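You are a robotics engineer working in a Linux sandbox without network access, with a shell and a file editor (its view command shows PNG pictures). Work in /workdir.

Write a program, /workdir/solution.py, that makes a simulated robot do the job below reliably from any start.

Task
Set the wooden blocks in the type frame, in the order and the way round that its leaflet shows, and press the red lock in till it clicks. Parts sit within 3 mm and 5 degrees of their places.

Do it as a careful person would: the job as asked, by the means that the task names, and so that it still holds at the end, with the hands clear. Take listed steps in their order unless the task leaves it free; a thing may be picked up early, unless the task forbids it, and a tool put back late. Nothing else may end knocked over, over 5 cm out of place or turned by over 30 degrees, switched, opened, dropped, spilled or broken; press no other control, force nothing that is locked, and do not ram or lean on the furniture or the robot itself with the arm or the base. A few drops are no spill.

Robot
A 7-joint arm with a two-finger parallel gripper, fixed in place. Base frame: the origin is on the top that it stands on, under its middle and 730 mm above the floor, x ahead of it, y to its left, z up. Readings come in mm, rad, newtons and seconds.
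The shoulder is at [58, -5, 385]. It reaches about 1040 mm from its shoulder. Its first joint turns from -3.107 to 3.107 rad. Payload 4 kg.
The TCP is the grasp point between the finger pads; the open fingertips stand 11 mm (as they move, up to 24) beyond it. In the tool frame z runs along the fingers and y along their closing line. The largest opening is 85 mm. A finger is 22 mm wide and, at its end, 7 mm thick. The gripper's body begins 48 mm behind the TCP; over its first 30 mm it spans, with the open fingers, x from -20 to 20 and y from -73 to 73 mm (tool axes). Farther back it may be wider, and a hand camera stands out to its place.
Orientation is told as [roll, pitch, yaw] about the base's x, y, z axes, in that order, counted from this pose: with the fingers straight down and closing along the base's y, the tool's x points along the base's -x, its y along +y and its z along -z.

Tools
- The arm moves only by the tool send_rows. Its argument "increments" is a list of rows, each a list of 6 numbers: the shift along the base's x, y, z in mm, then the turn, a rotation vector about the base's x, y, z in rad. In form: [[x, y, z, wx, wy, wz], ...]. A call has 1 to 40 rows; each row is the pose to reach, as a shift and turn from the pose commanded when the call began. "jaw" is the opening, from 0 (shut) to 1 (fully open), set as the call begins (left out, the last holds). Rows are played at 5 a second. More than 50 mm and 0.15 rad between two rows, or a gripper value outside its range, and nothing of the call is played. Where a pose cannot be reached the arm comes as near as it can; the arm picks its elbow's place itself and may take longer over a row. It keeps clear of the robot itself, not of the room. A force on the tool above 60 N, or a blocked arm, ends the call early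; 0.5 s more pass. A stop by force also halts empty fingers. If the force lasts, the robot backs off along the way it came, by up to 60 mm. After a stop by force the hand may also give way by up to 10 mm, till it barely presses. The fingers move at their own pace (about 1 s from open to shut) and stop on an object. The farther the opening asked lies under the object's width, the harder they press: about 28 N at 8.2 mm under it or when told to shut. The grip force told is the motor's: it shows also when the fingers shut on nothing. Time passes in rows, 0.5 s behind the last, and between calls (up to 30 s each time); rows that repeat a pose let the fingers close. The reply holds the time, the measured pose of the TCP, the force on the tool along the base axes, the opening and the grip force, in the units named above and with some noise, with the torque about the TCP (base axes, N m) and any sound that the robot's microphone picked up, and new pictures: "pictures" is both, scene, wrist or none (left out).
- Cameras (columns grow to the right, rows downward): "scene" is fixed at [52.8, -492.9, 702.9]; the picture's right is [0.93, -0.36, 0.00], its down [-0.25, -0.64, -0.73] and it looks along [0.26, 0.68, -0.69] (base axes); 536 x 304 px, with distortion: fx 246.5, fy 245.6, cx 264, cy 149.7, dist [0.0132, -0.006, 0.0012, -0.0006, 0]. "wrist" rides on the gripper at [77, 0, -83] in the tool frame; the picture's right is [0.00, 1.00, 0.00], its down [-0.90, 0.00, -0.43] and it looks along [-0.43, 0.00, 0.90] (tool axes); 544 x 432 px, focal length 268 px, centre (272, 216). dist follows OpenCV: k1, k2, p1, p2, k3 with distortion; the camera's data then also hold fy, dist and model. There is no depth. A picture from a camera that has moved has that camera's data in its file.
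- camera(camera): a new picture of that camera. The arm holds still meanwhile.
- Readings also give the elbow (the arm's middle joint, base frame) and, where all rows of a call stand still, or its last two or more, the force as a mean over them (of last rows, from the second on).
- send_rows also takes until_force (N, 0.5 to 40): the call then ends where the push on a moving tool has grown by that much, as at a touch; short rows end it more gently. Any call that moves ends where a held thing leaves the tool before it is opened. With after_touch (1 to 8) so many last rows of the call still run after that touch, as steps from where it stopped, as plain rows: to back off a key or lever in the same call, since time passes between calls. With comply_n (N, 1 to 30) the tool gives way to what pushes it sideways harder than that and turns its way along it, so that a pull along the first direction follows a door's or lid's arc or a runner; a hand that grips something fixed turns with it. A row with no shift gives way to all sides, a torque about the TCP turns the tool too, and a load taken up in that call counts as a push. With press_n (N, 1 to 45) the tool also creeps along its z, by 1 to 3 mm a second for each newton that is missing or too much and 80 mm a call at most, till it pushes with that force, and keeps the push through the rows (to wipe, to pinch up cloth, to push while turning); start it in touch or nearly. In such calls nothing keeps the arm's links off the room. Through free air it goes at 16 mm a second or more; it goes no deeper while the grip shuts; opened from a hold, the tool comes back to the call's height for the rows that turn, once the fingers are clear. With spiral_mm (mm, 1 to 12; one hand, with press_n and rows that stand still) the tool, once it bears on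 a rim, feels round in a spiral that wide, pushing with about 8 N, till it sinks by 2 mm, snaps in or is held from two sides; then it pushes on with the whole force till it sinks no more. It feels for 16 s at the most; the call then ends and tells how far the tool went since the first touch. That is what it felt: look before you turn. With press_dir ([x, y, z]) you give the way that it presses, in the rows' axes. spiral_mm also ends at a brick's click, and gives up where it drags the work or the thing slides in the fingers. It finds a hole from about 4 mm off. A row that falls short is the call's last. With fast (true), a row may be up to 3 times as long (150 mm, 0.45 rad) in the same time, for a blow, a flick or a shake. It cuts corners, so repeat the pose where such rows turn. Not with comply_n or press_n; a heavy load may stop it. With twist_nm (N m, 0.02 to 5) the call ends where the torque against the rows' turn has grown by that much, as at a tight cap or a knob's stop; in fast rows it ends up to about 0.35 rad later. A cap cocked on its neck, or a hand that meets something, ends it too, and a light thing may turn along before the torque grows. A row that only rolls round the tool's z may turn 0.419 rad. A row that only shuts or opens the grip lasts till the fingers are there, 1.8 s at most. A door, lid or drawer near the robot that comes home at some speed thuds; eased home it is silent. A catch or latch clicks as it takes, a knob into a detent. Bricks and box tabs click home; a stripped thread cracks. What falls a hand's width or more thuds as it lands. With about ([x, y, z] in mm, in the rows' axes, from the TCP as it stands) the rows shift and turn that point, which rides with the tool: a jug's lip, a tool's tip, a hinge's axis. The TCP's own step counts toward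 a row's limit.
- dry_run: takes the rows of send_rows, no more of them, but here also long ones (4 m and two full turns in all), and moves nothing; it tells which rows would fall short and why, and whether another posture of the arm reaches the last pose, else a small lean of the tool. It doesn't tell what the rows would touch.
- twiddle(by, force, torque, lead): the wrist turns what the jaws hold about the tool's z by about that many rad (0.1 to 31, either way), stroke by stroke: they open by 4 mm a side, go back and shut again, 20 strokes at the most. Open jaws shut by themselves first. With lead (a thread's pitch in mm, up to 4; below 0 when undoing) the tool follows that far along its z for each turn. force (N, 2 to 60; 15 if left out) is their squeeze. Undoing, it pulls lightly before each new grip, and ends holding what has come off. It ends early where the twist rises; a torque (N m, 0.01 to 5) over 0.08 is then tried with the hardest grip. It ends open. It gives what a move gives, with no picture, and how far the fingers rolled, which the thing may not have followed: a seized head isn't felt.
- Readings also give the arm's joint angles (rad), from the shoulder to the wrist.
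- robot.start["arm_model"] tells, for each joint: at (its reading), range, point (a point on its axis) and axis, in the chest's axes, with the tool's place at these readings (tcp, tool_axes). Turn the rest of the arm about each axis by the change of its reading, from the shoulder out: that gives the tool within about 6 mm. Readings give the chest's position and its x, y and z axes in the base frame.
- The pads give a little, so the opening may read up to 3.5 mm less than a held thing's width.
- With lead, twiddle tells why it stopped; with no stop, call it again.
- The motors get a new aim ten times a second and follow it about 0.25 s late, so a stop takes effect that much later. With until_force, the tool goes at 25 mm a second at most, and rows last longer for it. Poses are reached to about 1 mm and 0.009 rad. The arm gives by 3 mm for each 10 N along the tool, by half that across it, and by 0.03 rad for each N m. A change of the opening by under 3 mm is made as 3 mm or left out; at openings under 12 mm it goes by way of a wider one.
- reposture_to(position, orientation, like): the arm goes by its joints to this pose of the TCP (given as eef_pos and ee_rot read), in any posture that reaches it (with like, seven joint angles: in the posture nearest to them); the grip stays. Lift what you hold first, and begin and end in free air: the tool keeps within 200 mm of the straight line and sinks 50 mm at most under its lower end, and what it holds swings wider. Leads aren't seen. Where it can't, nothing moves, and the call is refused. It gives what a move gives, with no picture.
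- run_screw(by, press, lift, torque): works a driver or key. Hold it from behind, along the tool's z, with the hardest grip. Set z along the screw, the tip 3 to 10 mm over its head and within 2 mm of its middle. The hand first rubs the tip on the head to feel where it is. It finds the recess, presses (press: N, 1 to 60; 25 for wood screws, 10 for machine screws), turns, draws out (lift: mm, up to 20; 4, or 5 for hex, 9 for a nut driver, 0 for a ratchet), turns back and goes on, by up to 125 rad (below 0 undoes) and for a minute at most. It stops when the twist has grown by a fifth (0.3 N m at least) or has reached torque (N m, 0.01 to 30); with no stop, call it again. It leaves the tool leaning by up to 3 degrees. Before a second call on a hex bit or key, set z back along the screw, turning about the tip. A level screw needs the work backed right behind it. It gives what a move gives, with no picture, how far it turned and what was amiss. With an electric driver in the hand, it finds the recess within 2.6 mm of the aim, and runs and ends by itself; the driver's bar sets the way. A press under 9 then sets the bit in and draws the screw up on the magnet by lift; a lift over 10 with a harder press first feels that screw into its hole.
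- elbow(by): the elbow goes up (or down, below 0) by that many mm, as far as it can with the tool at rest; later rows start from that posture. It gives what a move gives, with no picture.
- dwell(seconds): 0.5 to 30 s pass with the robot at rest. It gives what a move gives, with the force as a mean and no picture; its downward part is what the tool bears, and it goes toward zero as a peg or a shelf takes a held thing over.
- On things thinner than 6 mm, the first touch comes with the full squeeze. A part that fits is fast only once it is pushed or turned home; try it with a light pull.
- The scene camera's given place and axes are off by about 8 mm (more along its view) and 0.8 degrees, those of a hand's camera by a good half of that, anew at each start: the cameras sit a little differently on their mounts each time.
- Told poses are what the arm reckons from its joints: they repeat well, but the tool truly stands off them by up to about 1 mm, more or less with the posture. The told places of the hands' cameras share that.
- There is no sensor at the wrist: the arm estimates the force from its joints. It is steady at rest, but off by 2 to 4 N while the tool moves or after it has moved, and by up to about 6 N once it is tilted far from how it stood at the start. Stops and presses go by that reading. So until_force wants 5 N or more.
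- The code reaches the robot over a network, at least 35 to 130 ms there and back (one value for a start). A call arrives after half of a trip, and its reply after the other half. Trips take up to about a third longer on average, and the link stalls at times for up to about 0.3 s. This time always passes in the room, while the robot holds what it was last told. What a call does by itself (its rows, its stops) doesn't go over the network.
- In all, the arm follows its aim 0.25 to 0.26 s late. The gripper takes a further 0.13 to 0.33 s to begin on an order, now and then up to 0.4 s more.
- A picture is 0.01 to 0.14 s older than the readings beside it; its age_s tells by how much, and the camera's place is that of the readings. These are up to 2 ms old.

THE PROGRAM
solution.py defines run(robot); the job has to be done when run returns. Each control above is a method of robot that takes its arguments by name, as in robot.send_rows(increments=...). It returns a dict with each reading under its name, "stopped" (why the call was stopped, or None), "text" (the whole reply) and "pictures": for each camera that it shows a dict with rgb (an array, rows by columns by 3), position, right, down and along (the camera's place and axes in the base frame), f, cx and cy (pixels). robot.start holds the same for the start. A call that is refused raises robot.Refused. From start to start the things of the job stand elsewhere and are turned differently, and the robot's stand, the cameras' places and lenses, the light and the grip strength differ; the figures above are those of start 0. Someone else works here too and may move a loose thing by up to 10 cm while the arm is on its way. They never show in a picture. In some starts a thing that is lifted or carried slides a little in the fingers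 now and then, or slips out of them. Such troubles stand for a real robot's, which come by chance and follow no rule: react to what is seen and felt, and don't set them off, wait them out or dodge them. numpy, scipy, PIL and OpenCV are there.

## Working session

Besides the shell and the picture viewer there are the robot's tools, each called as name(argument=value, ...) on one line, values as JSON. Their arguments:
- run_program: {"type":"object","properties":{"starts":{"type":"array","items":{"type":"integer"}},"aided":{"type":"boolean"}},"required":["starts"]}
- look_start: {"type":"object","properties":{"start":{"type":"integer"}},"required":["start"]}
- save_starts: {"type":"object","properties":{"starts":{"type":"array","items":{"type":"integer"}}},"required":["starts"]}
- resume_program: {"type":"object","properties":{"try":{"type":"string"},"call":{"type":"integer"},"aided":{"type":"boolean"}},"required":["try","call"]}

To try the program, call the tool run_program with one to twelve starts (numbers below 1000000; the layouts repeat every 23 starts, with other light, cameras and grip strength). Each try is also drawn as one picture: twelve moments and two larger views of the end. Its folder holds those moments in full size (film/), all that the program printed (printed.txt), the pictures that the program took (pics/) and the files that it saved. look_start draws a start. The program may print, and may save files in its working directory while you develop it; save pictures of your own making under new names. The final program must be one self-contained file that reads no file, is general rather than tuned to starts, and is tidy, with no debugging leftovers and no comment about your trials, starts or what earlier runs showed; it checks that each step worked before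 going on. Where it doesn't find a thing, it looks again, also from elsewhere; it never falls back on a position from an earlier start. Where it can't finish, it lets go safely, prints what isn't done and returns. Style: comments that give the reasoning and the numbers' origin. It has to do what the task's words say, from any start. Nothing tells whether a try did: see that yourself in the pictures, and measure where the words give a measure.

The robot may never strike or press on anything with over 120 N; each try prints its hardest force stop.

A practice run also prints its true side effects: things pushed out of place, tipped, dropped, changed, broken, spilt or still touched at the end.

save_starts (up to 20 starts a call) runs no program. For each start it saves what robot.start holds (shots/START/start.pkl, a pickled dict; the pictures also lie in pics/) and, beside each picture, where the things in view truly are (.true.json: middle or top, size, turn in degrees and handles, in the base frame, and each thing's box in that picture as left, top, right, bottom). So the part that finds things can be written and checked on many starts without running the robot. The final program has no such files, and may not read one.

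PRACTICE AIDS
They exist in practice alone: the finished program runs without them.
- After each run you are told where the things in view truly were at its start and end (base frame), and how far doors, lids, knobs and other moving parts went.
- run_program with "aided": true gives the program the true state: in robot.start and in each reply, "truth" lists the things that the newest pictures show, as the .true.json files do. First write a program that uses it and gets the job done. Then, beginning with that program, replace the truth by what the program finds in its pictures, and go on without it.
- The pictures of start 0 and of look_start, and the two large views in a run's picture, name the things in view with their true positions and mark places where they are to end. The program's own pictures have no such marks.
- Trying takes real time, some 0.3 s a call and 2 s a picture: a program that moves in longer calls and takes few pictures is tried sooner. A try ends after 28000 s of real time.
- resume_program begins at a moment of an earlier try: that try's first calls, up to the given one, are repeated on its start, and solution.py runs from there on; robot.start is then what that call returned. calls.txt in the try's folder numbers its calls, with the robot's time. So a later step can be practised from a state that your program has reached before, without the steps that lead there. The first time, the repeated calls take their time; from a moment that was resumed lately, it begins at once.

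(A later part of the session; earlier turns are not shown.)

```bash
cd /workdir; cat src/b_vision.py
```

```text
# ---------------------------------------------------------------- pictures

def sample(image, uv, how=cv2.INTER_LINEAR):
    """The image at a list or a grid of pixel positions."""
    values = cv2.remap(image, np.array(uv, np.float32, ndmin=3), None, how)
    return values if uv.ndim == 3 else values[0]


def fill(image, polygons, value):
    cv2.fillPoly(image, [np.round(p * 16).astype(np.int32) for p in polygons], value, shift=4)


def hull(uv):
    return cv2.convexHull(uv.astype(np.float32))[:, 0]


def colour_classes(rgb):
    """Sort pixels into neutral, wood and ruddy by their ratios of red to green and to blue."""
    log = np.log(cv2.GaussianBlur(rgb, (0, 0), 0.6) + 12)
    rb, rg = log[..., 0] - log[..., 2], log[..., 0] - log[..., 1]
    # The bench is grey, so the pale pixels tell this camera's colour cast.
    pale = (np.abs(rb) < 0.35) & (np.abs(rg) < 0.2) & (log[..., 1] >= np.median(log[..., 1]))
    if pale.any():
        rb, rg = rb - np.median(rb[pale]), rg - np.median(rg[pale])
    # Log ratios (rb, rg) are about: wood (0.75, 0.22), pink (0.5, 1.0), red (1.2, 1.1).
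    # The limits lie near half way from grey, where a blurred edge has its middle.
    classes = np.full(rb.shape, NEUTRAL, np.uint8)
    classes[rb > 0.33] = WOOD
    classes[(rg > 0.25) & (rg > 0.2 + 0.4 * rb)] = RUDDY
    return classes


class View:
    """A picture and where it was taken from."""

    def __init__(self, picture, mount=np.eye(4), tool=None, opening=None):
        axes = np.array([picture[k] for k in ("right", "down", "along")], float).T
        self.told = pose(picture["position"], Rotation.from_matrix(axes).as_rotvec())
        self.pose = self.told @ mount
        self.focal = np.array([picture["f"], picture.get("fy", picture["f"])])
        self.centre = np.array([picture["cx"], picture["cy"]]) - 0.5    # to pixel middles
        self.k1 = picture["dist"][0] if "dist" in picture else 0.0      # the other terms are tiny
        self.rgb = np.asarray(picture["rgb"], np.float32)
        self.grey = np.log(self.rgb.mean(axis=2) + 12)
        self.open = np.zeros(self.grey.shape, np.uint8)                 # 1 where the room shows
        self.open[3:-3, 3:-3] = 1
        if tool is not None:
            for piece in finger_pieces(opening):
                fill(self.open, [hull(self.project(apply(tool, piece)))], 0)
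            self.open = cv2.erode(self.open, np.ones((5, 5), np.uint8))
        self.screens = [OVERHANG]                                       # boxes that block the sight
        self.classes = np.where(self.open, colour_classes(self.rgb), UNKNOWN).astype(np.uint8)

    @property
    def eye(self):
        return self.pose[:3, 3]

    def project(self, points, camera=None):
        """Pixels of points; those behind the camera fall far outside the picture."""
        camera = self.pose if camera is None else camera
        p = (points - camera[:3, 3]) @ camera[:3, :3]
        xy = p[..., :2] / np.maximum(p[..., 2:], np.abs(p[..., :2]).max(-1, keepdims=True) / 4 + 1e-9)
        if self.k1:
            xy = xy * (1 + self.k1 * np.sum(xy ** 2, axis=-1, keepdims=True))
        return xy * self.focal + self.centre

    def on_level(self, uv, z):
        """Where a pixel's ray meets the level z (hand camera, which has no distortion)."""
        ray = self.pose[:3, :3] @ np.append((uv - self.centre) / self.focal, 1)
        return self.eye + ray * (z - self.eye[2]) / min(ray[2], -1e-3)

    def shows(self, points, blockers=()):
        seen = sample(self.open, self.project(points), cv2.INTER_NEAREST) > 0
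        for box in (*self.screens, *blockers):
            seen &= ~box.hides(self.eye, points)
        return seen

    def share(self, point, colour):
        """How much of a level 4 mm patch round a point has this colour."""
        patch = point + np.array([(x, y, 0) for x in (-2, 0, 2) for y in (-2, 0, 2)])
        return np.mean(sample(self.classes, self.project(patch), cv2.INTER_NEAREST) == colour)

    def from_above(self, T, xs, ys, blockers=()):
        """Log brightness and visibility on a grid in the plane z = 0 of a pose."""
        grid = apply(T, np.stack(np.broadcast_arrays(xs[None, :], ys[:, None], 0.0), axis=-1))
        return sample(self.grey, self.project(grid)), self.shows(grid, blockers)


# ---------------------------------------------------------------- fitting a shape to its edges

def find_edges(view, shape, T, reach, blockers=()):
    """Seek a shape's edges within reach pixels of where the pose T puts them.

    Gives the points found (in the shape's axes), their pixels, the edges' normals in the
    picture, and how many points should have been visible.
    """
    points, ways, brighter = shape.edges(apply(inverse(T), view.eye))
    world = apply(T, points)
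    seen = view.shows(world, blockers)
    if not seen.any():
        return np.zeros((0, 3)), np.zeros((0, 2)), np.zeros((0, 2)), 0
    points = points[seen]
    uv = view.project(world[seen])
    way = unit(view.project(apply(T, points + ways[seen])) - uv)
    normal = way[:, ::-1] * (-1, 1)
    steps = np.arange(-reach - 1, reach + 1.01, 0.5)
    line = uv[:, None] + steps[None, :, None] * normal[:, None]
    profile = sum(sample(view.rgb, line + side * way[:, None], cv2.INTER_CUBIC)
                  for side in (-1.2, 0, 1.2)) / 3
    slope = profile[:, 2:] - profile[:, :-2]
    toward = view.project(apply(T, points + brighter[seen])) - uv
    signed = slope.sum(axis=2) * np.sign(np.sum(toward * normal, axis=1))[:, None] / np.sqrt(3)
    slope = np.where(brighter[seen].any(axis=1)[:, None], signed, np.linalg.norm(slope, axis=2))
    before, here, after, steps = slope[:, :-2], slope[:, 1:-1], slope[:, 2:], steps[2:-2]
    # Peaks of 6 grey levels a pixel stand out from the grain; of those, near ones are preferred.
    merit = np.where((here >= before) & (here >= after) & (here > 6),
                     here * np.exp(-(steps / reach) ** 2), 0)
    at = np.arange(len(uv)), merit.argmax(axis=1)
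    offset = steps[at[1]] + 0.25 * (before[at] - after[at]) / np.minimum(
        before[at] - 2 * here[at] + after[at], -1e-6)
    found = merit[at] > 0
    return points[found], (uv + offset[:, None] * normal)[found], normal[found], len(uv)


def solve(misfit, x, spread, scale):
    """One robust Gauss-Newton round for the pixel misfits; x is expected within +-spread of 0."""
    r = misfit(x)
    J = np.array([(misfit(x + 1e-5 * e) - r) / 1e-5 for e in np.eye(len(x))]).T
    prior, step = np.diag(1 / np.square(spread)), np.zeros(len(x))
    weight = np.ones(len(r))
    for _ in range(8):
        step = -np.linalg.solve(J.T @ (J * weight[:, None]) + prior, J.T @ (weight * r) + prior @ x)
        weight = 1 / (1 + ((r + J @ step) / scale) ** 2)
    return x + step, r + J @ step


def fit_pose(views, shape, T, spread, blockers=(), reaches=(4, 3, 2, 1.5), axes=np.eye(4)):
    """Fit a pose to edges.  spread: how far it may shift along and turn about those axes.

    Gives the pose and the share of the visible edge points that lie within a pixel of it.
    """
    def moved(x):
        return shifted(turned(T, axes[:3, :3] @ x[3:]), axes[:3, :3] @ x[:3])

    def misfit(x):
        return np.concatenate([np.sum((v.project(apply(moved(x), p)) - uv) * n, axis=1)
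                               for v, (p, uv, n, _) in zip(views, found)])

    x = np.zeros(6)
    for reach in reaches:
        found = [find_edges(v, shape, moved(x), reach, blockers) for v in views]
        if sum(len(f[0]) for f in found) < 15:
            return T, 0.0
        x, rest = solve(misfit, x, spread, reach / 4)
    return moved(x), np.sum(np.abs(rest) < 1) / sum(f[3] for f in found)


# Shares of edge points that fit.  A true pose has some 0.9; chance edges bear out a false one
# by up to a half.  It takes more to believe in a new pose than to keep an old one.
KEEP, BELIEVE = 0.55, 0.75


def on_bench(shift, turn):
    """The spread of a thing that lies level at a known height."""
    return np.array([shift, shift, 0.01, 1e-4, 1e-4, turn])


# ---------------------------------------------------------------- finding the frame

def spot_frame(view):
    """The likeliest place of the frame in one picture, and a score up to 1.

    Seen from above, the rim is a closed dark line with brighter ground on both sides.
    """
    pitch = 2.5
    axis = np.arange(-800, 801, pitch)
    grey, visible = view.from_above(pose((0, 0, RIM)), axis, axis)
    grey = np.where(visible, cv2.GaussianBlur(grey, (0, 0), 0.7), np.nan).astype(np.float32)
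    # The frame has to lie where the arm can work in it.
    radius = np.hypot(axis[None, :], axis[:, None])
    long, short = (int(round((i + o) / 2 / pitch)) for i, o in zip(INNER, OUTER))
    middle = (len(axis) - 1) / 2
    best = (-1.0, None)
    for degrees in np.arange(0, 180, 2.5):
        spin = cv2.getRotationMatrix2D((middle, middle), degrees, 1)
        image = cv2.warpAffine(grey, spin, grey.shape, borderValue=np.nan)
        sides = []
        for across, apart, size in ((0, short, (2 * long, 1)), (1, long, (1, 2 * short))):
            flank = np.minimum(np.roll(image, 6, across), np.roll(image, -6, across))
            # Capped, so that a long faint line counts for more than a short black one.
            line = cv2.blur(np.nan_to_num(np.clip((flank - image) / 0.2, -1, 1)), size)
            sides.append([np.roll(line, s * apart, across) for s in (-1, 1)])
        score = 0.7 * np.minimum(*sides[0]) + 0.15 * (sides[1][0] + sides[1][1])
        score[(radius < 200) | (radius > 650)] = -1
        row, column = np.unravel_index(score.argmax(), score.shape)
        if score[row, column] > best[0]:
            T = pose(turn=np.radians(degrees) * Z) @ pose((axis[column], axis[row], 0))
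            best = (score[row, column], T)
    return best


def snap(views, shape, T, along, across):
    """Slide a shape over calibrated views, by up to so many mm, to where its edges agree best."""
    for dx, dy, step, turn in ((along, across, 2.0, 0.015), (3, 3, 1.0, 0.004)):
        shifts = np.array([(x, y, 0) for x in np.arange(-dx, dx + 0.1, step)
                           for y in np.arange(-dy, dy + 0.1, step)])
        yaws = turn * np.arange(-4, 5)
        score = np.zeros((len(yaws), len(shifts)))
        for view in views:
            points, _, brighter = shape.edges(apply(inverse(T), view.eye))
            seen = view.shows(apply(T, points))
            if not seen.any():
                continue
            points, brighter = points[seen], brighter[seen]
            up = unit(view.project(apply(T, points + brighter)) - view.project(apply(T, points)))
            grey = cv2.GaussianBlur(view.grey, (0, 0), 0.8)
            for row, yaw in zip(score, yaws):
                uv = view.project(apply(T, apply(pose(turn=yaw * Z), points) + shifts[:, None]))
                row += np.clip(sample(grey, uv + up) - sample(grey, uv - up), -0.2, 0.2).sum(1)
        i, j = np.unravel_index(score.argmax(), score.shape)
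        T = T @ pose(shifts[j], yaws[i] * Z)
    return T


def brass_at(views, point):
    """How yellow a point is, as the mean over the views that show it."""
    return np.mean([v.share(point, WOOD) for v in views if v.shows(point + 2 * CUBE).all()] or [0])


def find_leaflet(views, frame):
    """A score up to 1, and the middle of the leaflet's foot (x along it, y toward the wall).

    It is a straight step from the grey bench up to white paper, 420 long, behind the frame.
    """
    pitch, across = 2.0, 5                      # a step over 10 mm allows for the views' errors
    xs, ys = np.arange(-500, 501, pitch), np.arange(44, 341, pitch)
    # The dark frame and shadows make steps too.  So the frame is left out, and nothing
    # counts as much darker than the bench, which fills most of a picture.
    dark = Box(frame, (-PLATE[0] - 8, -PLATE[1], 0), (PLATE[0] + 8, PLATE[1] + 5, RIM))
    darkest = [np.median(view.grey[view.open > 0]) - 0.15 for view in views]
    best = (-np.inf, None)
    for yaw in np.radians(np.arange(-24, 25, 1.5)):
        T = frame @ pose(turn=yaw * Z)
        total, count = 0, 0
        for view, limit in zip(views, darkest):
            grey, visible = view.from_above(shifted(T, Leaflet.SLOPE[:3, 3]), xs, ys, [dark])
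            grey, seen = np.maximum(grey, limit), visible[across:] & visible[:-across]
            total = total + np.clip((grey[across:] - grey[:-across]) / 0.25, -1, 1) * seen
            count = count + seen
        score = cv2.blur((total / np.maximum(count, 1)).astype(np.float32), (int(420 / pitch), 1),
                         borderType=cv2.BORDER_CONSTANT)
        row, column = np.unravel_index(score.argmax(), score.shape)
        if score[row, column] > best[0]:
            best = (score[row, column], T @ pose((xs[column], ys[row + across // 2], 0)))
    return best[0], snap(views, Leaflet, best[1], 50, 6)
```

```bash
cd /workdir; cat src/c_parts.py; cat t37.py; cat dv.py; cat ed.py; cat shim.py
```

```text
# ---------------------------------------------------------------- finding the parts

def correlate(window, template):
    return cv2.matchTemplate(window, template, cv2.TM_CCORR)


class Patch:
    """A square of a view round a point, against which likenesses of parts are slid.

    The camera smears colour but keeps brightness sharp.  So colour tells a part's
    silhouette, and green, in which black and pink ink are both dark, tells its glyph.
    """

    PITCH = 1.25    # mm to a patch pixel: a letter's 7.5 mm stroke is six pixels wide
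    BORDER = 3      # pixels of bare ground expected round a part

    def __init__(self, view, classes, point, radius):
        self.view = view
        depth = max(40.0, (point - view.eye) @ view.pose[:3, 2])
        self.zoom = depth / view.focal[0] / self.PITCH
        n = int(radius / self.PITCH)
        self.corner = view.project(point) - n / self.zoom
        grid = np.dstack(np.meshgrid(np.arange(2 * n), np.arange(2 * n))) / self.zoom + self.corner
        self.classes = sample(self.split(classes), grid)
        self.seen = self.classes.sum(axis=2)
        self.green = sample(view.rgb[..., 1], grid) / 255

    @staticmethod
    def split(classes):
        return np.eye(4, 3, dtype=np.float32)[classes]

    def match(self, part, T, slide, glyph=1.0):
        """Slide the part's likeness by up to that many mm; gives the best score (to 1) and pose.

        glyph is the credit for the printing face if it is turned away and can't be checked.
        """
        def pixels(points):
            return (self.view.project(points) - self.corner) * self.zoom

        corners = apply(T, part.corners)
        outline = hull(pixels(corners))
        low = np.floor(outline.min(axis=0)).astype(int) - self.BORDER
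        size = np.ceil(outline.max(axis=0)).astype(int) + self.BORDER + 1 - low
        n = int(slide / self.PITCH)
        first, last = np.maximum(low - n, 0), np.clip(low + size + n, 0, len(self.seen))
        if np.any(last - first < size):
            return 0.0, T
        window = np.s_[first[1]:last[1], first[0]:last[0]]
        seen, green = self.seen[window], self.green[window]
        drawn = np.full(size[::-1], UNKNOWN, np.uint8)
        cv2.polylines(drawn, [np.round((outline - low) * 16).astype(np.int32)], True, NEUTRAL,
                      2 * self.BORDER - 1, shift=4)
        fill(drawn, [outline - low], part.colour)
        if part.glyph and unit(apply(inverse(T), self.view.eye) - BODY / 2 * Z)[2] > 0.2:
            face, ink = np.zeros((2, *drawn.shape), np.uint8)
            fill(face, [hull(pixels(corners[1::2])) - low], 1)
            face = cv2.erode(face, np.ones((2, 2), np.uint8), anchor=(1, 1))
            for height in (0, RELIEF):
                fill(ink, [pixels(apply(T, g + height * Z)) - low for g in part.glyph], 1)
            drawn[ink > 0] = part.ink
            glyph = self.ink_contrast(seen, green, np.float32(face), np.float32(ink & face))
        expected = np.float32(drawn != UNKNOWN)
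        # A part may be hidden by a third at no loss.
        silhouette = (correlate(self.classes[window], self.split(drawn))
                      / np.maximum(correlate(seen, expected), 0.67 * expected.sum()))
        score = silhouette * (0.4 + 0.6 * glyph)
        row, column = np.unravel_index(score.argmax(), score.shape)
        by = (first + (column, row) - low) / self.zoom
        middle = self.view.on_level(self.view.project(T[:3, 3]) + by, T[2, 3])
        return float(score[row, column]), shifted(T, middle - T[:3, 3])

    @staticmethod
    def ink_contrast(seen, green, face, ink):
        """The correlation of ink with darkness over the visible pixels of the face."""
        n = correlate(seen, face) + 1
        inked, mean = correlate(seen, ink) / n, correlate(seen * green, face) / n
        variance = np.maximum(correlate(seen * green ** 2, face) / n - mean ** 2, 1e-4)
        return (inked * mean - correlate(seen * green, ink) / n) / np.sqrt(
            variance * np.maximum(inked * (1 - inked), 0.1))


def climb(match, part, T, slide, axes=(Z,)):
    """Improve a match by turning the part about these axes, in steps of 0.1 and then 0.04 rad."""
    best = match(part, T, slide)
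    for step in (0.1, 0.04):
        for _ in range(10):
            start = best
            for sign, axis in itertools.product((1, -1), axes):
                tried = match(part, turned(best[1], sign * step * axis), 4)
                if tried[0] > best[0] + 0.001:
                    best = tried
            if best is start:
                break
    return best


def without(view, known):
    """The view's classes, with the parts at these poses blanked out."""
    classes = view.classes.copy()
    for part, T in known.items():
        fill(classes, [hull(view.project(apply(T, CUBE * (part.half + (0.7, 0.7, 1.5)))))], UNKNOWN)
    return classes


def blobs(view, classes):
    """Coloured patches of a part's size or a few parts', as (middle, radius, ruddy share)."""
    coloured = ((classes == WOOD) | (classes == RUDDY)).astype(np.uint8)
    joined = cv2.morphologyEx(coloured, cv2.MORPH_CLOSE, np.ones((5, 5), np.uint8))
    count, labels = cv2.connectedComponents(cv2.morphologyEx(joined, cv2.MORPH_OPEN, np.ones((3, 3))))
    for label in range(1, count):
        rows, columns = np.nonzero(labels == label)
        if len(rows) < 40:
            continue
        outline = np.array([view.on_level(uv, BODY / 2) for uv in hull(np.c_[columns, rows])])
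        middle = (outline.min(axis=0) + outline.max(axis=0)) / 2
        radius = np.linalg.norm(outline - middle, axis=1).max()
        # The smallest face, the end of the I, has 400 square mm.
        if (cv2.contourArea(np.float32(outline[:, :2])) > 380 and radius < 110
                and view.shows(outline).any()):
            yield middle, radius, np.mean(classes[rows, columns] == RUDDY)


def could_be(part, ruddy):
    """Whether a blob with this share of pink or red can hold the part."""
    if part is LOCK:
        return ruddy > 0.25
    return ruddy < 0.8 and (part.ink != RUDDY or ruddy > 0.02)


UPRIGHT = np.eye(4)
ON_EDGE = [pose(turn=sign * np.pi / 2 * axis) for axis in (Y, X) for sign in (1, -1)]
FACE_DOWN = pose(turn=np.pi * X)
MATCHED = 0.6       # right matches score 0.7 to 0.9; another letter of like width scores below them
ANYHOW = (5, 5, 5, 0.2, 0.2, 0.2)       # the spread of a part that may lie raised and tilted


def resting(part, xy, yaw, way=UPRIGHT):
    """The pose of a part that lies on the bench, turned over by way."""
    return flat(*xy, -part.lowest(way), yaw) @ way


def levelled(part, T):
    """The pose flat on the bench or the channel's floor that T is close to, else None."""
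    axis = np.abs(T[2, :3]).argmax()
    lean = np.cross(T[:3, axis] * np.sign(T[2, axis]), Z)
    level = turned(T, unit(lean) * np.arcsin(np.linalg.norm(lean)))
    drop = min(part.lowest(level), part.lowest(level) - FLOOR, key=abs)
    return shifted(level, -drop * Z) if np.linalg.norm(lean) < 0.07 and drop < 2.5 else None


def hole_agrees(view, part, T, blockers):
    """Whether the view bears out which way up the lock lies: only its underside has a dark hole."""
    for normal in (Z, X, -X, -Z) if part is LOCK else ():
        points = apply(T, normal * part.half + np.outer((-12, -2, 0, 2, 12), Y))
        if (unit(view.eye - points[2]) @ T[:3, :3] @ normal > 0.4
                and view.shows(points, blockers).all()):
            grey = sample(view.grey, view.project(points))
            # The hole is darker than the face by about 1.3 in log brightness.
            if (min(grey[0], grey[4]) - grey[1:4].min() > 0.4) != (normal[2] < 0):
                return False
    return True


def sightings(view, parts, known, plausible):
    """Every good match of these parts, upright, to the view's blobs, as (score, pose, part)."""
    classes, found = without(view, known), []
    for middle, radius, ruddy in blobs(view, classes):
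        if not plausible(middle):
            continue
        patch = Patch(view, classes, middle, radius + 55)
        for part in (p for p in parts if could_be(p, ruddy)):
            tried = [patch.match(part, resting(part, middle[:2], yaw), max(10, radius - 20))
                     for yaw in np.arange(0, np.pi * (2 - part.either_way), np.pi / 10)]
            for score, T in sorted(tried, key=lambda t: -t[0])[:2]:
                if score > MATCHED - 0.1:
                    found.append((*climb(patch.match, part, T, 8), part))
    return found


def in_sight(view, part, T, known):
    """Whether most of a part's upper side shows in the view."""
    corners = apply(T, part.corners)
    top = corners[np.argsort(corners[:, 2])[4:]]
    points = np.vstack([k * top + (1 - k) * top.mean(axis=0) for k in (0.2, 0.5, 0.7, 0.9)])
    others = [p.box(U) for p, U in known.items() if p is not part]
    return view.shows(points + RELIEF * Z, others).mean() > 0.75


def rematch(view, part, T, slide, known):
    """Score and pose of a part near where it is believed to be; None if the view doesn't show it."""
    if not in_sight(view, part, T, known):
        return None
    classes = without(view, {p: U for p, U in known.items() if p is not part})
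    return climb(Patch(view, classes, T[:3, 3], slide + 55).match, part, T, slide)


def seek(views, parts, known, plausible):
    """Poses of those of the parts that the views show upright on the bench."""
    found = [s for view in views if parts for s in sightings(view, parts, known, plausible)]
    rated = []
    for _, T, part in sorted(found, key=lambda s: -s[0]):
        if not any(p is part and gap(T, U)[0] < 20 and gap(T, U)[1] < 0.3 for _, U, p in rated):
            scores = [m[0] for m in (rematch(v, part, T, 16, known) for v in views) if m]
            # The added middling score makes a match count for more the more views bear it out.
            rated.append((np.mean(scores + [MATCHED]), T, part))
    poses = {}
    for score, T, part in sorted(rated, key=lambda s: -s[0]):
        if score > MATCHED + 0.01 and part not in poses and all(
                gap(T, U)[0] > 18 for U in poses.values()):
            poses[part] = T
    return poses


def seek_fallen(views, part, point, known, blockers):
    """The merit and pose of a part that lies anyhow near a point, in views from several sides."""
    patches = [Patch(view, without(view, known), point, 100) for view in views]

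    def match(part, T, slide):
        """Match in each view, and put the part where the lines of sight meet."""
        scores, A, b = [], 1e-3 * np.eye(3), np.zeros(3)
        for patch in patches:
            score, U = patch.match(part, T, slide, 0.5 if part.glyph else 1.0)
            sight = unit(U[:3, 3] - patch.view.eye)
            across = score * (np.eye(3) - np.outer(sight, sight))
            scores, A, b = scores + [score], A + across, b + across @ (U[:3, 3] - T[:3, 3])
        return np.mean(scores), shifted(T, np.linalg.solve(A, b))

    rated = []
    for way in (UPRIGHT, *ON_EDGE, FACE_DOWN):
        tried = [match(part, resting(part, point[:2], yaw, way), 35)
                 for yaw in np.arange(0, np.pi * (2 - part.either_way), np.pi / 10)]
        for _, T in sorted(tried, key=lambda t: -t[0])[:3]:
            T, support = fit_pose(views, part, climb(match, part, T, 10, (Z, X, Y))[1], ANYHOW, blockers)
            sure = (all(hole_agrees(view, part, T, blockers) for view in views)
                    and min(box.distance(apply(T, 0.6 * part.body)).min() for box in blockers) > -3)
            rated.append((sure * support * match(part, T, 2)[0], T))
    return max(rated, key=lambda r: r[0])


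# ---------------------------------------------------------------- calibrating the camera

def edges_alone(view, thing, T, slide):
    """A thing's edges as one view has them, within slide mm of the pose; None if it isn't there."""
    if thing is FrameShape:
        T = snap([view], thing, T, slide, slide)
    else:
        score, T = rematch(view, thing, T, slide, {}) or (0, T)
        if score < MATCHED:
            return None
    T, support = fit_pose([view], thing, T, (3, 3, 3, 0.01, 0.01, 0.1), reaches=(2, 2))
    return find_edges(view, thing, T, 1.5) if support > KEEP else None


def calibrate(views, things, mount, slide):
    """Fit the camera's true seat on the hand, and the poses of things on the bench, to the views.

    Till then the views disagree, by up to slide mm, so each finds the edges for itself.
    Gives the correction to the told camera pose, the poses, and whether the edges bear them out.
    """
    found = {(v, thing): edges_alone(v, thing, T, slide) for v in views for thing, T in things.items()}
    found = {key: edges for key, edges in found.items() if edges}
    if len(found) < 6:                          # too few to fix the camera's six unknowns
        return mount, things, False
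    x = np.r_[mount[:3, 3], turn_of(mount), np.zeros(3 * len(things) + 3 * len(views))]
    # The seat is told to be off by about 5 mm and 0.5 degrees; each pose of the arm adds a little.
    spread = np.array([5] * 3 + [0.008] * 3 + [20, 20, 0.2] * len(things) + [0.3] * 3 * len(views))

    def unpack(x):
        mount, triples = pose(x[:3], x[3:6]), x[6:].reshape(-1, 3)
        poses = {thing: T @ flat(dx, dy, 0, yaw)
                 for (thing, T), (dx, dy, yaw) in zip(things.items(), triples)}
        return mount, poses, {v: shifted(v.told @ mount, by) for v, by in zip(views, triples[len(things):])}

    def misfit(x):
        _, poses, cameras = unpack(x)
        return np.concatenate([np.sum((v.project(apply(poses[thing], p), cameras[v]) - uv) * n, axis=1)
                               for (v, thing), (p, uv, n, _) in found.items()])

    for scale in (1, 0.5):
        x, rest = solve(misfit, x, spread, scale)
    mount, poses, cameras = unpack(x)
    for view in views:
        view.pose = cameras[view]
    note('calibrate', len(found), np.mean(np.abs(rest) < 1), mount[:3, 3], turn_of(mount) * 1e3)
    return mount, poses, np.mean(np.abs(rest) < 1) > BELIEVE
from dv import *
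run=sys.argv[1]; j=job_at(run,int(sys.argv[2])); room=j.room; arm=j.arm
part=BY['I']; T=room.parts[part]=flat(-102.7,178.3,10.5,np.radians(41))
t=time.time(); g=room.plan(part); print('plan %.0fs'%(time.time()-t))
tool=T@inverse(g.loose); top=raised(tool,part,g.G); pts=apply(tool,hand_points(g.opening))
print('lane %.1f'%room.lane(tool,g,g.opening),'skew %.2f'%gap(g.G,g.loose)[1],'lean %.2f'%np.arccos(-tool[2,2]),g.G[:3,3],[int(s.distance(pts).min()) for s in room.fixed[:11]],'self %.1f'%part.box(T).distance(pts).min(),arm.polar(top))
def show(P,pts): print(None if P is None else [(tuple(p[:3,3].astype(int).tolist()),int(room.clearance(p,pts))) for p in P[::3]])
t=time.time(); show(room.route(top,hand_points(g.opening)),hand_points(g.opening)); print('%.0fs'%(time.time()-t))
del room.parts[part]; arm.aim=top; arm.joints=np.zeros(7)
place=room.way_down(g,top@g.G,[UPRIGHT]); print(place[:3,3],np.degrees(yaw_of(place)))
t=time.time(); show(room.route(raised(place@inverse(g.G),part,g.G),g.load()),g.load()); print('%.0fs'%(time.time()-t))
import pickle,glob,sys,time
import numpy as np, cv2
np.set_printoptions(precision=2,suppress=True,linewidth=200)
for f in sorted(glob.glob('/workdir/src/*.py')): exec(compile(open(f).read(),f,'exec'),globals())
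def LOG(run): return pickle.load(open(f'/workdir/runs/{run}/log.pkl','rb'))
def sheet(ims,name,cols=3,scale=1):
    ims=[cv2.resize(np.ascontiguousarray(i),None,fx=scale,fy=scale,interpolation=cv2.INTER_CUBIC) if scale!=1 else i for i in ims]
    while len(ims)%cols: ims.append(np.zeros_like(ims[0]))
    cv2.imwrite(f'/workdir/tmp/{name}.png',np.vstack([np.hstack(ims[i:i+cols]) for i in range(0,len(ims),cols)]))
class FakeRobot:
    def __init__(s,start): s.start=start
def views_of(L,mount=np.eye(4)):
    arm=Arm(FakeRobot(L[0][2])); out=[]
    for n,k,r in L[1:]:
        if 'eef_pos' in r: arm.read(r)
        if n=='camera' and 'wrist' in r['pictures']:
            p=dict(r['pictures']['wrist']); p['position']=p['position']-arm.offset
            v=View(p,mount,arm.tool,arm.opening); v.tool=arm.tool.copy(); v.truth=r.get('truth'); v.opening=arm.opening; out.append(v)
    return out
NAMES={'drop block':'drop','letter t block':'T','letter n block':'N','letter i block':'I','letter r block':'R','letter p block':'P','leaf block':'leaf','red lock':'lock'}
BY={p.name:p for p in PARTS}
def truths(L):
    out={}
    for n,k,r in L:
        for t in r.get('truth') or []:
            out.setdefault(NAMES.get(t['name'],t['name']),t)
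    return out
def tpose(t): return flat(t['centre'][0],t['centre'][1],BODY/2,np.radians(t['yaw']))
def draw(v,items,scale=1):
    im=cv2.resize(v.rgb[:,:,::-1].astype(np.uint8),None,fx=scale,fy=scale,interpolation=cv2.INTER_CUBIC)
    for shape,T,col in items:
        p=shape.edges(apply(inverse(T),v.eye))[0]
        for u in v.project(apply(T,p)):
            u=(u+0.5)*scale-0.5
            if abs(u).max()<5000: cv2.circle(im,tuple(int(round(a*16)) for a in u),8,col,-1,cv2.LINE_AA,4)
    return im
def note(*a): print(*a)
def pics(run,idx,name='a',cols=3,scale=1):
    L=LOG(run); sheet([L[i][2]['pictures']['wrist']['rgb'][:,:,::-1] for i in idx],name,cols,scale)
def cams(run): return [i for i,(n,k,r) in enumerate(LOG(run)) if n=='camera']
def job_at(run,i):
    """the job as it stood after call i, with the present code"""
    L=LOG(run); S=pickle.load(open(f'/workdir/runs/{run}/states.pkl','rb'))[i]
    job=Job(FakeRobot(L[0][2])); job.arm.read([r for n,k,r in L[:i+1] if n!='camera'][-1]); job.arm.aim=S['aim']; job.arm.mount=S['mount']
    job.room.furnish(S['frame'],S['leaflet']); job.parts.update({BY[n]:T for n,T in S['parts'].items()})
    job.room.seated={BY[n]:x for n,x in S['seated'].items()} if 'seated' in S else {p:0 for p,T in job.parts.items() if job.room.at_berth(p,T)}
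    if S['held']: job.held=Grip(BY[S['held'][0]],S['held'][1],S['held'][1],14,0)
    job.L=L
    def view(k):
        arm=Arm(FakeRobot(L[0][2])); arm.mount=S['mount']; arm.read([r for n,_,r in L[:k+1] if n!='camera'][-1]); v=arm.view(L[k][2]); v.screens=job.room.screens; return v
    job.view=view
    return job
def sub(f,a,b):
    f='/workdir/src/'+[x for x in __import__('os').listdir('/workdir/src') if x.startswith(f)][0]
    s=open(f).read(); assert s.count(a)==1,(f,s.count(a),a); open(f,'w').write(s.replace(a,b))
def between(f,a,b,new):
    f='/workdir/src/'+[x for x in __import__('os').listdir('/workdir/src') if x.startswith(f)][0]
    s=open(f).read(); i=s.index(a); j=s.index(b,i) if b else len(s); open(f,'w').write(s[:i]+new+s[j:])


# ---- development shim (not part of the final program)
import pickle as _pk, traceback as _tb
np.set_printoptions(precision=2,suppress=True,linewidth=200)
_out=open('notes.txt','w')
def note(*a): print(*[np.round(x,2) if isinstance(x,(float,tuple)) else x for x in a],file=_out,flush=True)
class _Spy:
    def __init__(s, r): s._r=r; s.start=r.start; s.Refused=r.Refused; s.log=[('start',{},r.start)]
    def __getattr__(s, n):
        f=getattr(s._r,n)
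        def g(**k):
            _S[len(s.log)-1]=_snap(); out=f(**k); s.log.append((n,k,out))
            extra=[l for l in out['text'].split('\n') if l.split(':')[0] not in ('clock','eef_pos','ee_rot','force','mean force','wrist_torque','width','grasp_force','joint angles','elbow','chest position','chest axes',"joints allow a turn about the tool's z of",'stops so far')]
            if n=='send_rows': note('   #%d t=%.0f'%(len(s.log)-1,out['clock']),len(k['increments']),{a:np.round(b,2).tolist() for a,b in k.items() if a!='increments'} or '',out['eef_pos'],'F',out['force'],'w',out['width'],[e[:130] for e in extra] or '')
            else: note('   #%d'%(len(s.log)-1),n,*([] if n in ('camera','dry_run') else ['t=%.0f'%out['clock'],out.get('eef_pos'),out.get('elbow'),[e[:130] for e in extra]]))
            return out
        return g
_S={}; _jobs=[]; _init=Job.__init__
def _i2(s,r): _jobs.append(s); _init(s,r)
Job.__init__=_i2
def _snap():
    j=_jobs[0]; return dict(frame=j.room.frame,leaflet=j.room.leaflet,mount=j.arm.mount,aim=j.arm.aim,parts={p.name:T for p,T in j.parts.items()},seated={p.name:x for p,x in j.room.seated.items()},held=j.held and (j.held.part.name,j.held.G))
_run=run
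def run(robot):
    spy=_Spy(robot)
    try: _run(spy)
    except Exception: print(_tb.format_exc())
    finally: _pk.dump(spy.log,open('log.pkl','wb')); _S[len(spy.log)-1]=_snap(); _pk.dump(_S,open('states.pkl','wb'))
DROP=0; TILT=0; SEED=2; LOCKOFF=0; ROW=0
if DROP or TILT:
    _carry=Job.carry; _done=set()
    def _c(s,place):
        g=s.held; rng=np.random.default_rng(int(abs(s.scout.first_tool[:3,3].sum()*10))+PARTS.index(g.part)*7+SEED)
        u=rng.random()
        if g.part not in _done and s.room.way_in(g) is not None and u<DROP:
            _done.add(g.part)
            if ROW and PARTS.index(g.part)>0: place=s.room.frame@pose((rng.uniform(-110,slot(g.part)[0,3]-20),rng.uniform(-12,12),18.5),rng.uniform(-.5,.5)*Z)@inverse(s.room.frame@slot(g.part))@place
            poses=s.room.route(raised(place@inverse(g.G),g.part,g.G),g.load())
            if poses:
                k=max(0,len(poses)-1-int(rng.integers(0,3))*(not ROW))
                if k and not s.arm.follow(poses[:k]): return s.holding() and False
                P=shifted(poses[k],np.r_[rng.uniform(-12,12,2),0])
                s.arm.follow([P]); s.arm.follow([P],jaw=(g.span+8)/85); note('INJECTED DROP',g.part.name)
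                return s.holding() and False
        elif g.part not in _done and s.room.way_in(g) is not None and (u<DROP+TILT or TILT and g.part is LOCK):
            _done.add(g.part)
            for _ in range(60):
                P=shifted(s.arm.aim,np.r_[rng.uniform(-60,60,2),rng.uniform(5,40)])@pose(turn=rng.uniform(0.9,1.5)*Y)
                P=P if rng.random()<0.5 else turned(P,rng.uniform(-1,1)*Z)
                land=(P@g.G)[:3,3]*(1,1,0)+12*Z
                if not s.arm.reaches(P) or s.room.clearance(P,g.load())<10 or s.room.clearance(pose(land),np.array([[x,y,0.] for x in (-40,0,40) for y in (-40,0,40)]))<5: continue
                poses=s.room.route(P,g.load())
                if poses:
                    if not s.arm.follow(poses): return s.holding() and False
                    s.arm.follow([P],jaw=(g.span+14)/85); note('INJECTED TILT',g.part.name)
                    return s.holding() and False
        return _carry(s,place)
    Job.carry=_c
if LOCKOFF:
    _check=Job.check_grip
    def _k(s,view):
        ok=_check(s,view)
        if s.held.part is LOCK: s.held.G=shifted(s.held.G,np.array([LOCKOFF,0,0.]))
        return ok
    Job.check_grip=_k
STEAL=0
if STEAL:
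    _adv=Job.advance; _st=[]
    def _a(s):
        if not _st and s.room.due() is BLOCKS[-1] and int(abs(s.scout.first_tool[:3,3].sum()*10))%1==0:
            _st.append(1); p=BLOCKS[1]; T=s.parts[p]; note('STEAL')
            if s.take(s.room.plan(p)):
                s.set_down(); s.parts[p]=T; s.room.seated[p]=0; s.last_seen[p]=T[:3,3]
        return _adv(s)
    Job.advance=_a
```

```bash
cd /workdir; export OMP_NUM_THREADS=1; ls runs | tail -30; cat t49.py; timeout 400 python3 t37.py 034_start65 148
```

```text
023_start20
023_start21
023_start22
024_start12
024_start19
025_start19
026_start12
027_start12
027_start35
027_start46
027_start48
027_start51
027_start52
027_start54
027_start58
028_start19
030_start19
031_start19
032_start19
033_start19
033_start42
033_start65
034_start65
034_start88
034_start92
034_start93
034_start94
034_start95
034_start96
034_start97
from dv import *
run=sys.argv[1]; j=job_at(run,int(sys.argv[2])); room=j.room; arm=j.arm
part=BY['I']; T=room.parts[part]=flat(-102.6,178.2,10.5,np.radians(41))
print(room.leaflet[:3,3],np.degrees(yaw_of(room.leaflet)))
any_way = functools.partial(grips, part, T, leans=np.arange(-1.35, 1.4, 0.15), shifts=(0, -4, 4, -8, 8, -12, 12, -17, 17, -22, 22), depths=(7, 4, -1, -5, -12))
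C=any_way(axes=(0, 1), spares=(14, 7)) + [grip for skew in (-0.6, -0.3, 0.3, 0.6) for grip in any_way(axes=(0,), spares=(28,), skew=skew)]
C+=[grip for skew in (-0.3,-0.15,.15, 0.3) for grip in any_way(axes=(1,), spares=(22,), skew=skew)]
R=[]
for g in C:
    if g.height(UPRIGHT)<=3: continue
    tool=T@inverse(g.loose)
    if not arm.reaches(tool): continue
    best=(1e9,)
    for share,width in ((0,g.opening),(0,g.span)):
        H=hand_points(width); P=apply(tool,H)
        for k in (0,1,3,4,10):
            d=room.fixed[k].distance(P); best=min(best,(d.min(),k,share,tuple(H[d.argmin()].round().tolist())))
    R.append((best,round(gap(g.G,g.loose)[1],2),round(np.arccos(-tool[2,2]),2),g.axis,g.opening,g.G[:3,3].round(),arm.polar(tool),round(g.height(UPRIGHT)),round(arm.strain(tool),2)))
R.sort(key=lambda r:-r[0][0])
for r in R[:12]: print('%.1f'%r[0][0],r[0][1:],*r[1:])
print()
for r in [r for r in R if r[1]==0][:16]: print('%.1f'%r[0][0],r[0][1:],*r[1:])
plan 7sTraceback (most recent call last):
  File "/workdir/t37.py", line 5, in <module>
    tool=T@inverse(g.loose); top=raised(tool,part,g.G); pts=apply(tool,hand_points(g.opening))
                   ^^^^^^^
AttributeError: 'NoneType' object has no attribute 'loose'
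```

look_start(start=111)

```text
clock: 0.0
eef_pos: [504.8, 248.1, 321.1]
ee_rot: [0.0, -0.002, 0.0]
force: [0.0, 0.0, 0.0]
wrist_torque: [0.0, 0.0, 0.0]
width: 85.3
grasp_force: 0.0
joint angles: [0.265, 0.579, -0.407, 1.393, 0.234, 1.216, 2.447]
elbow: [282.0, 53.9, 738.0]
chest position: [0.1, -0.1, 384.8]
chest axes: [[1.0, 0.0002, 0.0], [-0.0002, 1.0, 0.0], [0.0, 0.0, 1.0]]
pictures: runs/035_start111/pics/000_scene.png, runs/035_start111/pics/000_wrist.png
```

```bash
cd /workdir; export OMP_NUM_THREADS=1; timeout 500 python3 t49.py 034_start65 148; ls runs/034_start65 runs/034_start88; grep -n "TAKE\|SET DOWN\|leaflet\|FORGET\|EXAMINE" runs/034_start88/notes.txt | head -40
```

```text
[-86.57 342.88   0.  ] 52.12004586013173
11.3 (10, 0, (20.0, 73.0, -78.0)) 0.3 0.9 1 72 [ 2.  0. 26.] [  2.39 244.74  28.4    1.17  -0.83   0.35] 6 0.0
11.3 (10, 0, (-20.0, -73.0, -78.0)) 0.3 0.9 1 72 [-2.  0. 26.] [  2.39 244.74  28.4   -1.97  -0.83   0.35] 7 0.0
10.6 (10, 0, (20.0, 73.0, -78.0)) 0.3 0.9 1 72 [ 2.  0. 21.] [  2.37 244.29  25.4    1.19  -0.83   0.34] 3 0.0
10.6 (10, 0, (-20.0, -73.0, -78.0)) 0.3 0.9 1 72 [-2. -0. 21.] [  2.37 244.29  25.4   -1.96  -0.83   0.34] 4 0.0
10.3 (0, 0, (19.0, 58.0, -22.0)) 0.3 0.9 1 72 [-4.  0. 23.] [  2.37 244.36  28.4   -1.96  -0.83   0.34] 7 0.0
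10.3 (0, 0, (-19.0, -58.0, -22.0)) 0.3 0.9 1 72 [ 4.  0. 23.] [  2.37 244.36  28.4    1.18  -0.83   0.34] 6 0.0
9.9 (10, 0, (20.0, 73.0, -78.0)) 0.3 0.9 1 72 [-0.  0. 24.] [  2.39 244.66  25.4    1.17  -0.83   0.35] 3 0.0
9.9 (10, 0, (-20.0, -73.0, -78.0)) 0.3 0.9 1 72 [ 0.  0. 24.] [  2.39 244.66  25.4   -1.97  -0.83   0.35] 4 0.0
9.6 (10, 0, (-20.0, -73.0, -78.0)) 0.15 1.05 1 72 [-4.  0. 25.] [  2.39 243.61  26.68  -1.82  -1.02   0.26] 7 0.0
9.4 (0, 0, (19.0, 61.0, -32.0)) 0.3 0.9 1 72 [-5. -0. 18.] [  2.36 243.98  25.4   -1.94  -0.84   0.32] 4 0.0
9.4 (0, 0, (-19.0, -61.0, -32.0)) 0.3 0.9 1 72 [ 5.  0. 18.] [  2.36 243.98  25.4    1.2   -0.84   0.32] 3 0.0
9.1 (10, 0, (-20.0, -73.0, -78.0)) 0.15 1.05 1 72 [-4.  0. 19.] [  2.37 243.07  23.68  -1.8   -1.02   0.24] 4 0.0

8.5 (0, 0, (20.0, 62.0, -41.0)) 0.0 1.05 1 57 [ 0. -0. 27.] [  2.41 243.02  23.68  -1.69  -1.04   0.13] 4 0.0
8.0 (0, 0, (20.0, 63.0, -41.0)) 0.0 1.05 1 64 [ 0. -0. 27.] [  2.41 243.02  23.68  -1.69  -1.04   0.13] 4 0.0
7.0 (0, 0, (20.0, 62.0, -41.0)) 0.0 1.2 1 57 [-11.   0.  23.] [  2.38 242.33  29.5   -1.67  -1.19   0.11] 7 0.0
6.5 (0, 0, (20.0, 63.0, -41.0)) 0.0 1.2 1 64 [-11.   0.  23.] [  2.38 242.33  29.5   -1.67  -1.19   0.11] 7 0.0
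5.9 (0, 0, (20.0, 62.0, -41.0)) 0.0 1.05 1 57 [-2.  0. 23.] [  2.39 242.47  23.68  -1.67  -1.04   0.11] 4 0.0
5.4 (0, 0, (20.0, 63.0, -41.0)) 0.0 1.05 1 64 [-2.  0. 23.] [  2.39 242.47  23.68  -1.67  -1.04   0.11] 4 0.0
4.6 (0, 0, (20.0, 62.0, -41.0)) 0.0 1.2 1 57 [-13.   0.  19.] [  2.37 241.98  29.5   -1.65  -1.2    0.09] 7 0.0
4.2 (0, 0, (20.0, 62.0, -41.0)) 0.0 1.05 1 57 [-4.  0. 25.] [  2.39 242.54  26.68  -1.67  -1.04   0.11] 7 0.0
4.2 (0, 0, (20.0, 63.0, -41.0)) 0.0 1.2 1 64 [-13.   0.  19.] [  2.37 241.98  29.5   -1.65  -1.2    0.09] 7 0.0
3.7 (0, 0, (20.0, 63.0, -41.0)) 0.0 1.05 1 64 [-4.  0. 25.] [  2.39 242.54  26.68  -1.67  -1.04   0.11] 7 0.0
3.5 (0, 0, (20.0, 68.0, -52.0)) 0.0 1.05 1 64 [-4.  0. 19.] [  2.37 242.09  23.68  -1.66  -1.05   0.09] 4 0.0
3.5 (0, 0, (20.0, 68.0, -52.0)) 0.0 1.05 1 57 [-4.  0. 19.] [  2.37 242.09  23.68  -1.66  -1.05   0.09] 4 0.0
3.4 (0, 0, (20.0, 62.0, -41.0)) 0.0 1.2 1 57 [-14.   0.  15.] [  2.35 241.7   29.5   -1.63  -1.2    0.07] 7 0.0
3.2 (0, 0, (20.0, 63.0, -41.0)) 0.0 1.2 1 64 [-14.   0.  15.] [  2.35 241.7   29.5   -1.63  -1.2    0.07] 7 0.0
2.1 (0, 0, (20.0, 62.0, -41.0)) 0.0 1.05 1 57 [-6.  0. 21.] [  2.37 242.16  26.68  -1.66  -1.05   0.09] 7 0.0
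1.7 (0, 0, (20.0, 63.0, -41.0)) 0.0 1.05 1 64 [-6.  0. 21.] [  2.37 242.16  26.68  -1.66  -1.05   0.09] 7 0.0
runs/034_start65:
calls.txt
film
film.png
log.pkl
notes.txt
pics
printed.txt
solution.py
states.pkl

runs/034_start88:
calls.txt
film
film.png
log.pkl
notes.txt
pics
printed.txt
solution.py
states.pkl
12:leaflet 0.90444255 [-78.72 222.64]
13:leaflet 0.90444255 [-78.72 222.64]
14:leaflet 0.90444255 [-78.72 222.64]
30:TAKE drop axis 1 cost 0.3 64 [ 0.    0.   22.37]
58:TAKE T axis 1 cost 0.3 64 [ 0.   -0.   22.37]
84:TAKE N axis 1 cost 1.6 64 [-2.5   0.   22.37]
135:EXAMINE [-100.82  181.13   10.5 ] 3 I 0.68 [-102.28  177.61   10.94] [-0.01 -0.01  1.  ] 0.25
154:EXAMINE [-102.28  177.61   10.5 ] 2 I 0.63 [-102.18  177.74   10.99] [-0. -0.  1.] 0.43
173:EXAMINE [-102.18  177.74   10.5 ] 2 I 0.63 [-102.21  177.67   10.93] [ 0.01 -0.    1.  ] 0.27
192:EXAMINE [-102.21  177.67   10.5 ] 2 I 0.62 [-102.57  177.97   11.3 ] [-0.02 -0.    1.  ] 0.49
193:TAKE I axis 0 cost 70.8 47 [-12.16  -0.    32.51]
205:SET DOWN I [-60.24 257.47  10.5 ] [0. 0. 1.]
215:TAKE I axis 1 cost 15.6 64 [-7.77  0.   24.64]
245:TAKE R axis 1 cost 0.3 64 [ 0.    0.   22.37]
274:TAKE P axis 0 cost 16.8 48 [ 4.14  0.   28.75]
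288:SET DOWN P [250.86 228.97  10.5 ] [0. 0. 1.]
296:TAKE P axis 1 cost 0.3 64 [ 0.    0.   22.37]
329:TAKE leaf axis 1 cost 0.3 64 [-0.    0.   22.37]
385:TAKE lock axis 1 cost 0.3 64 [ 0.   -0.   22.37]
```

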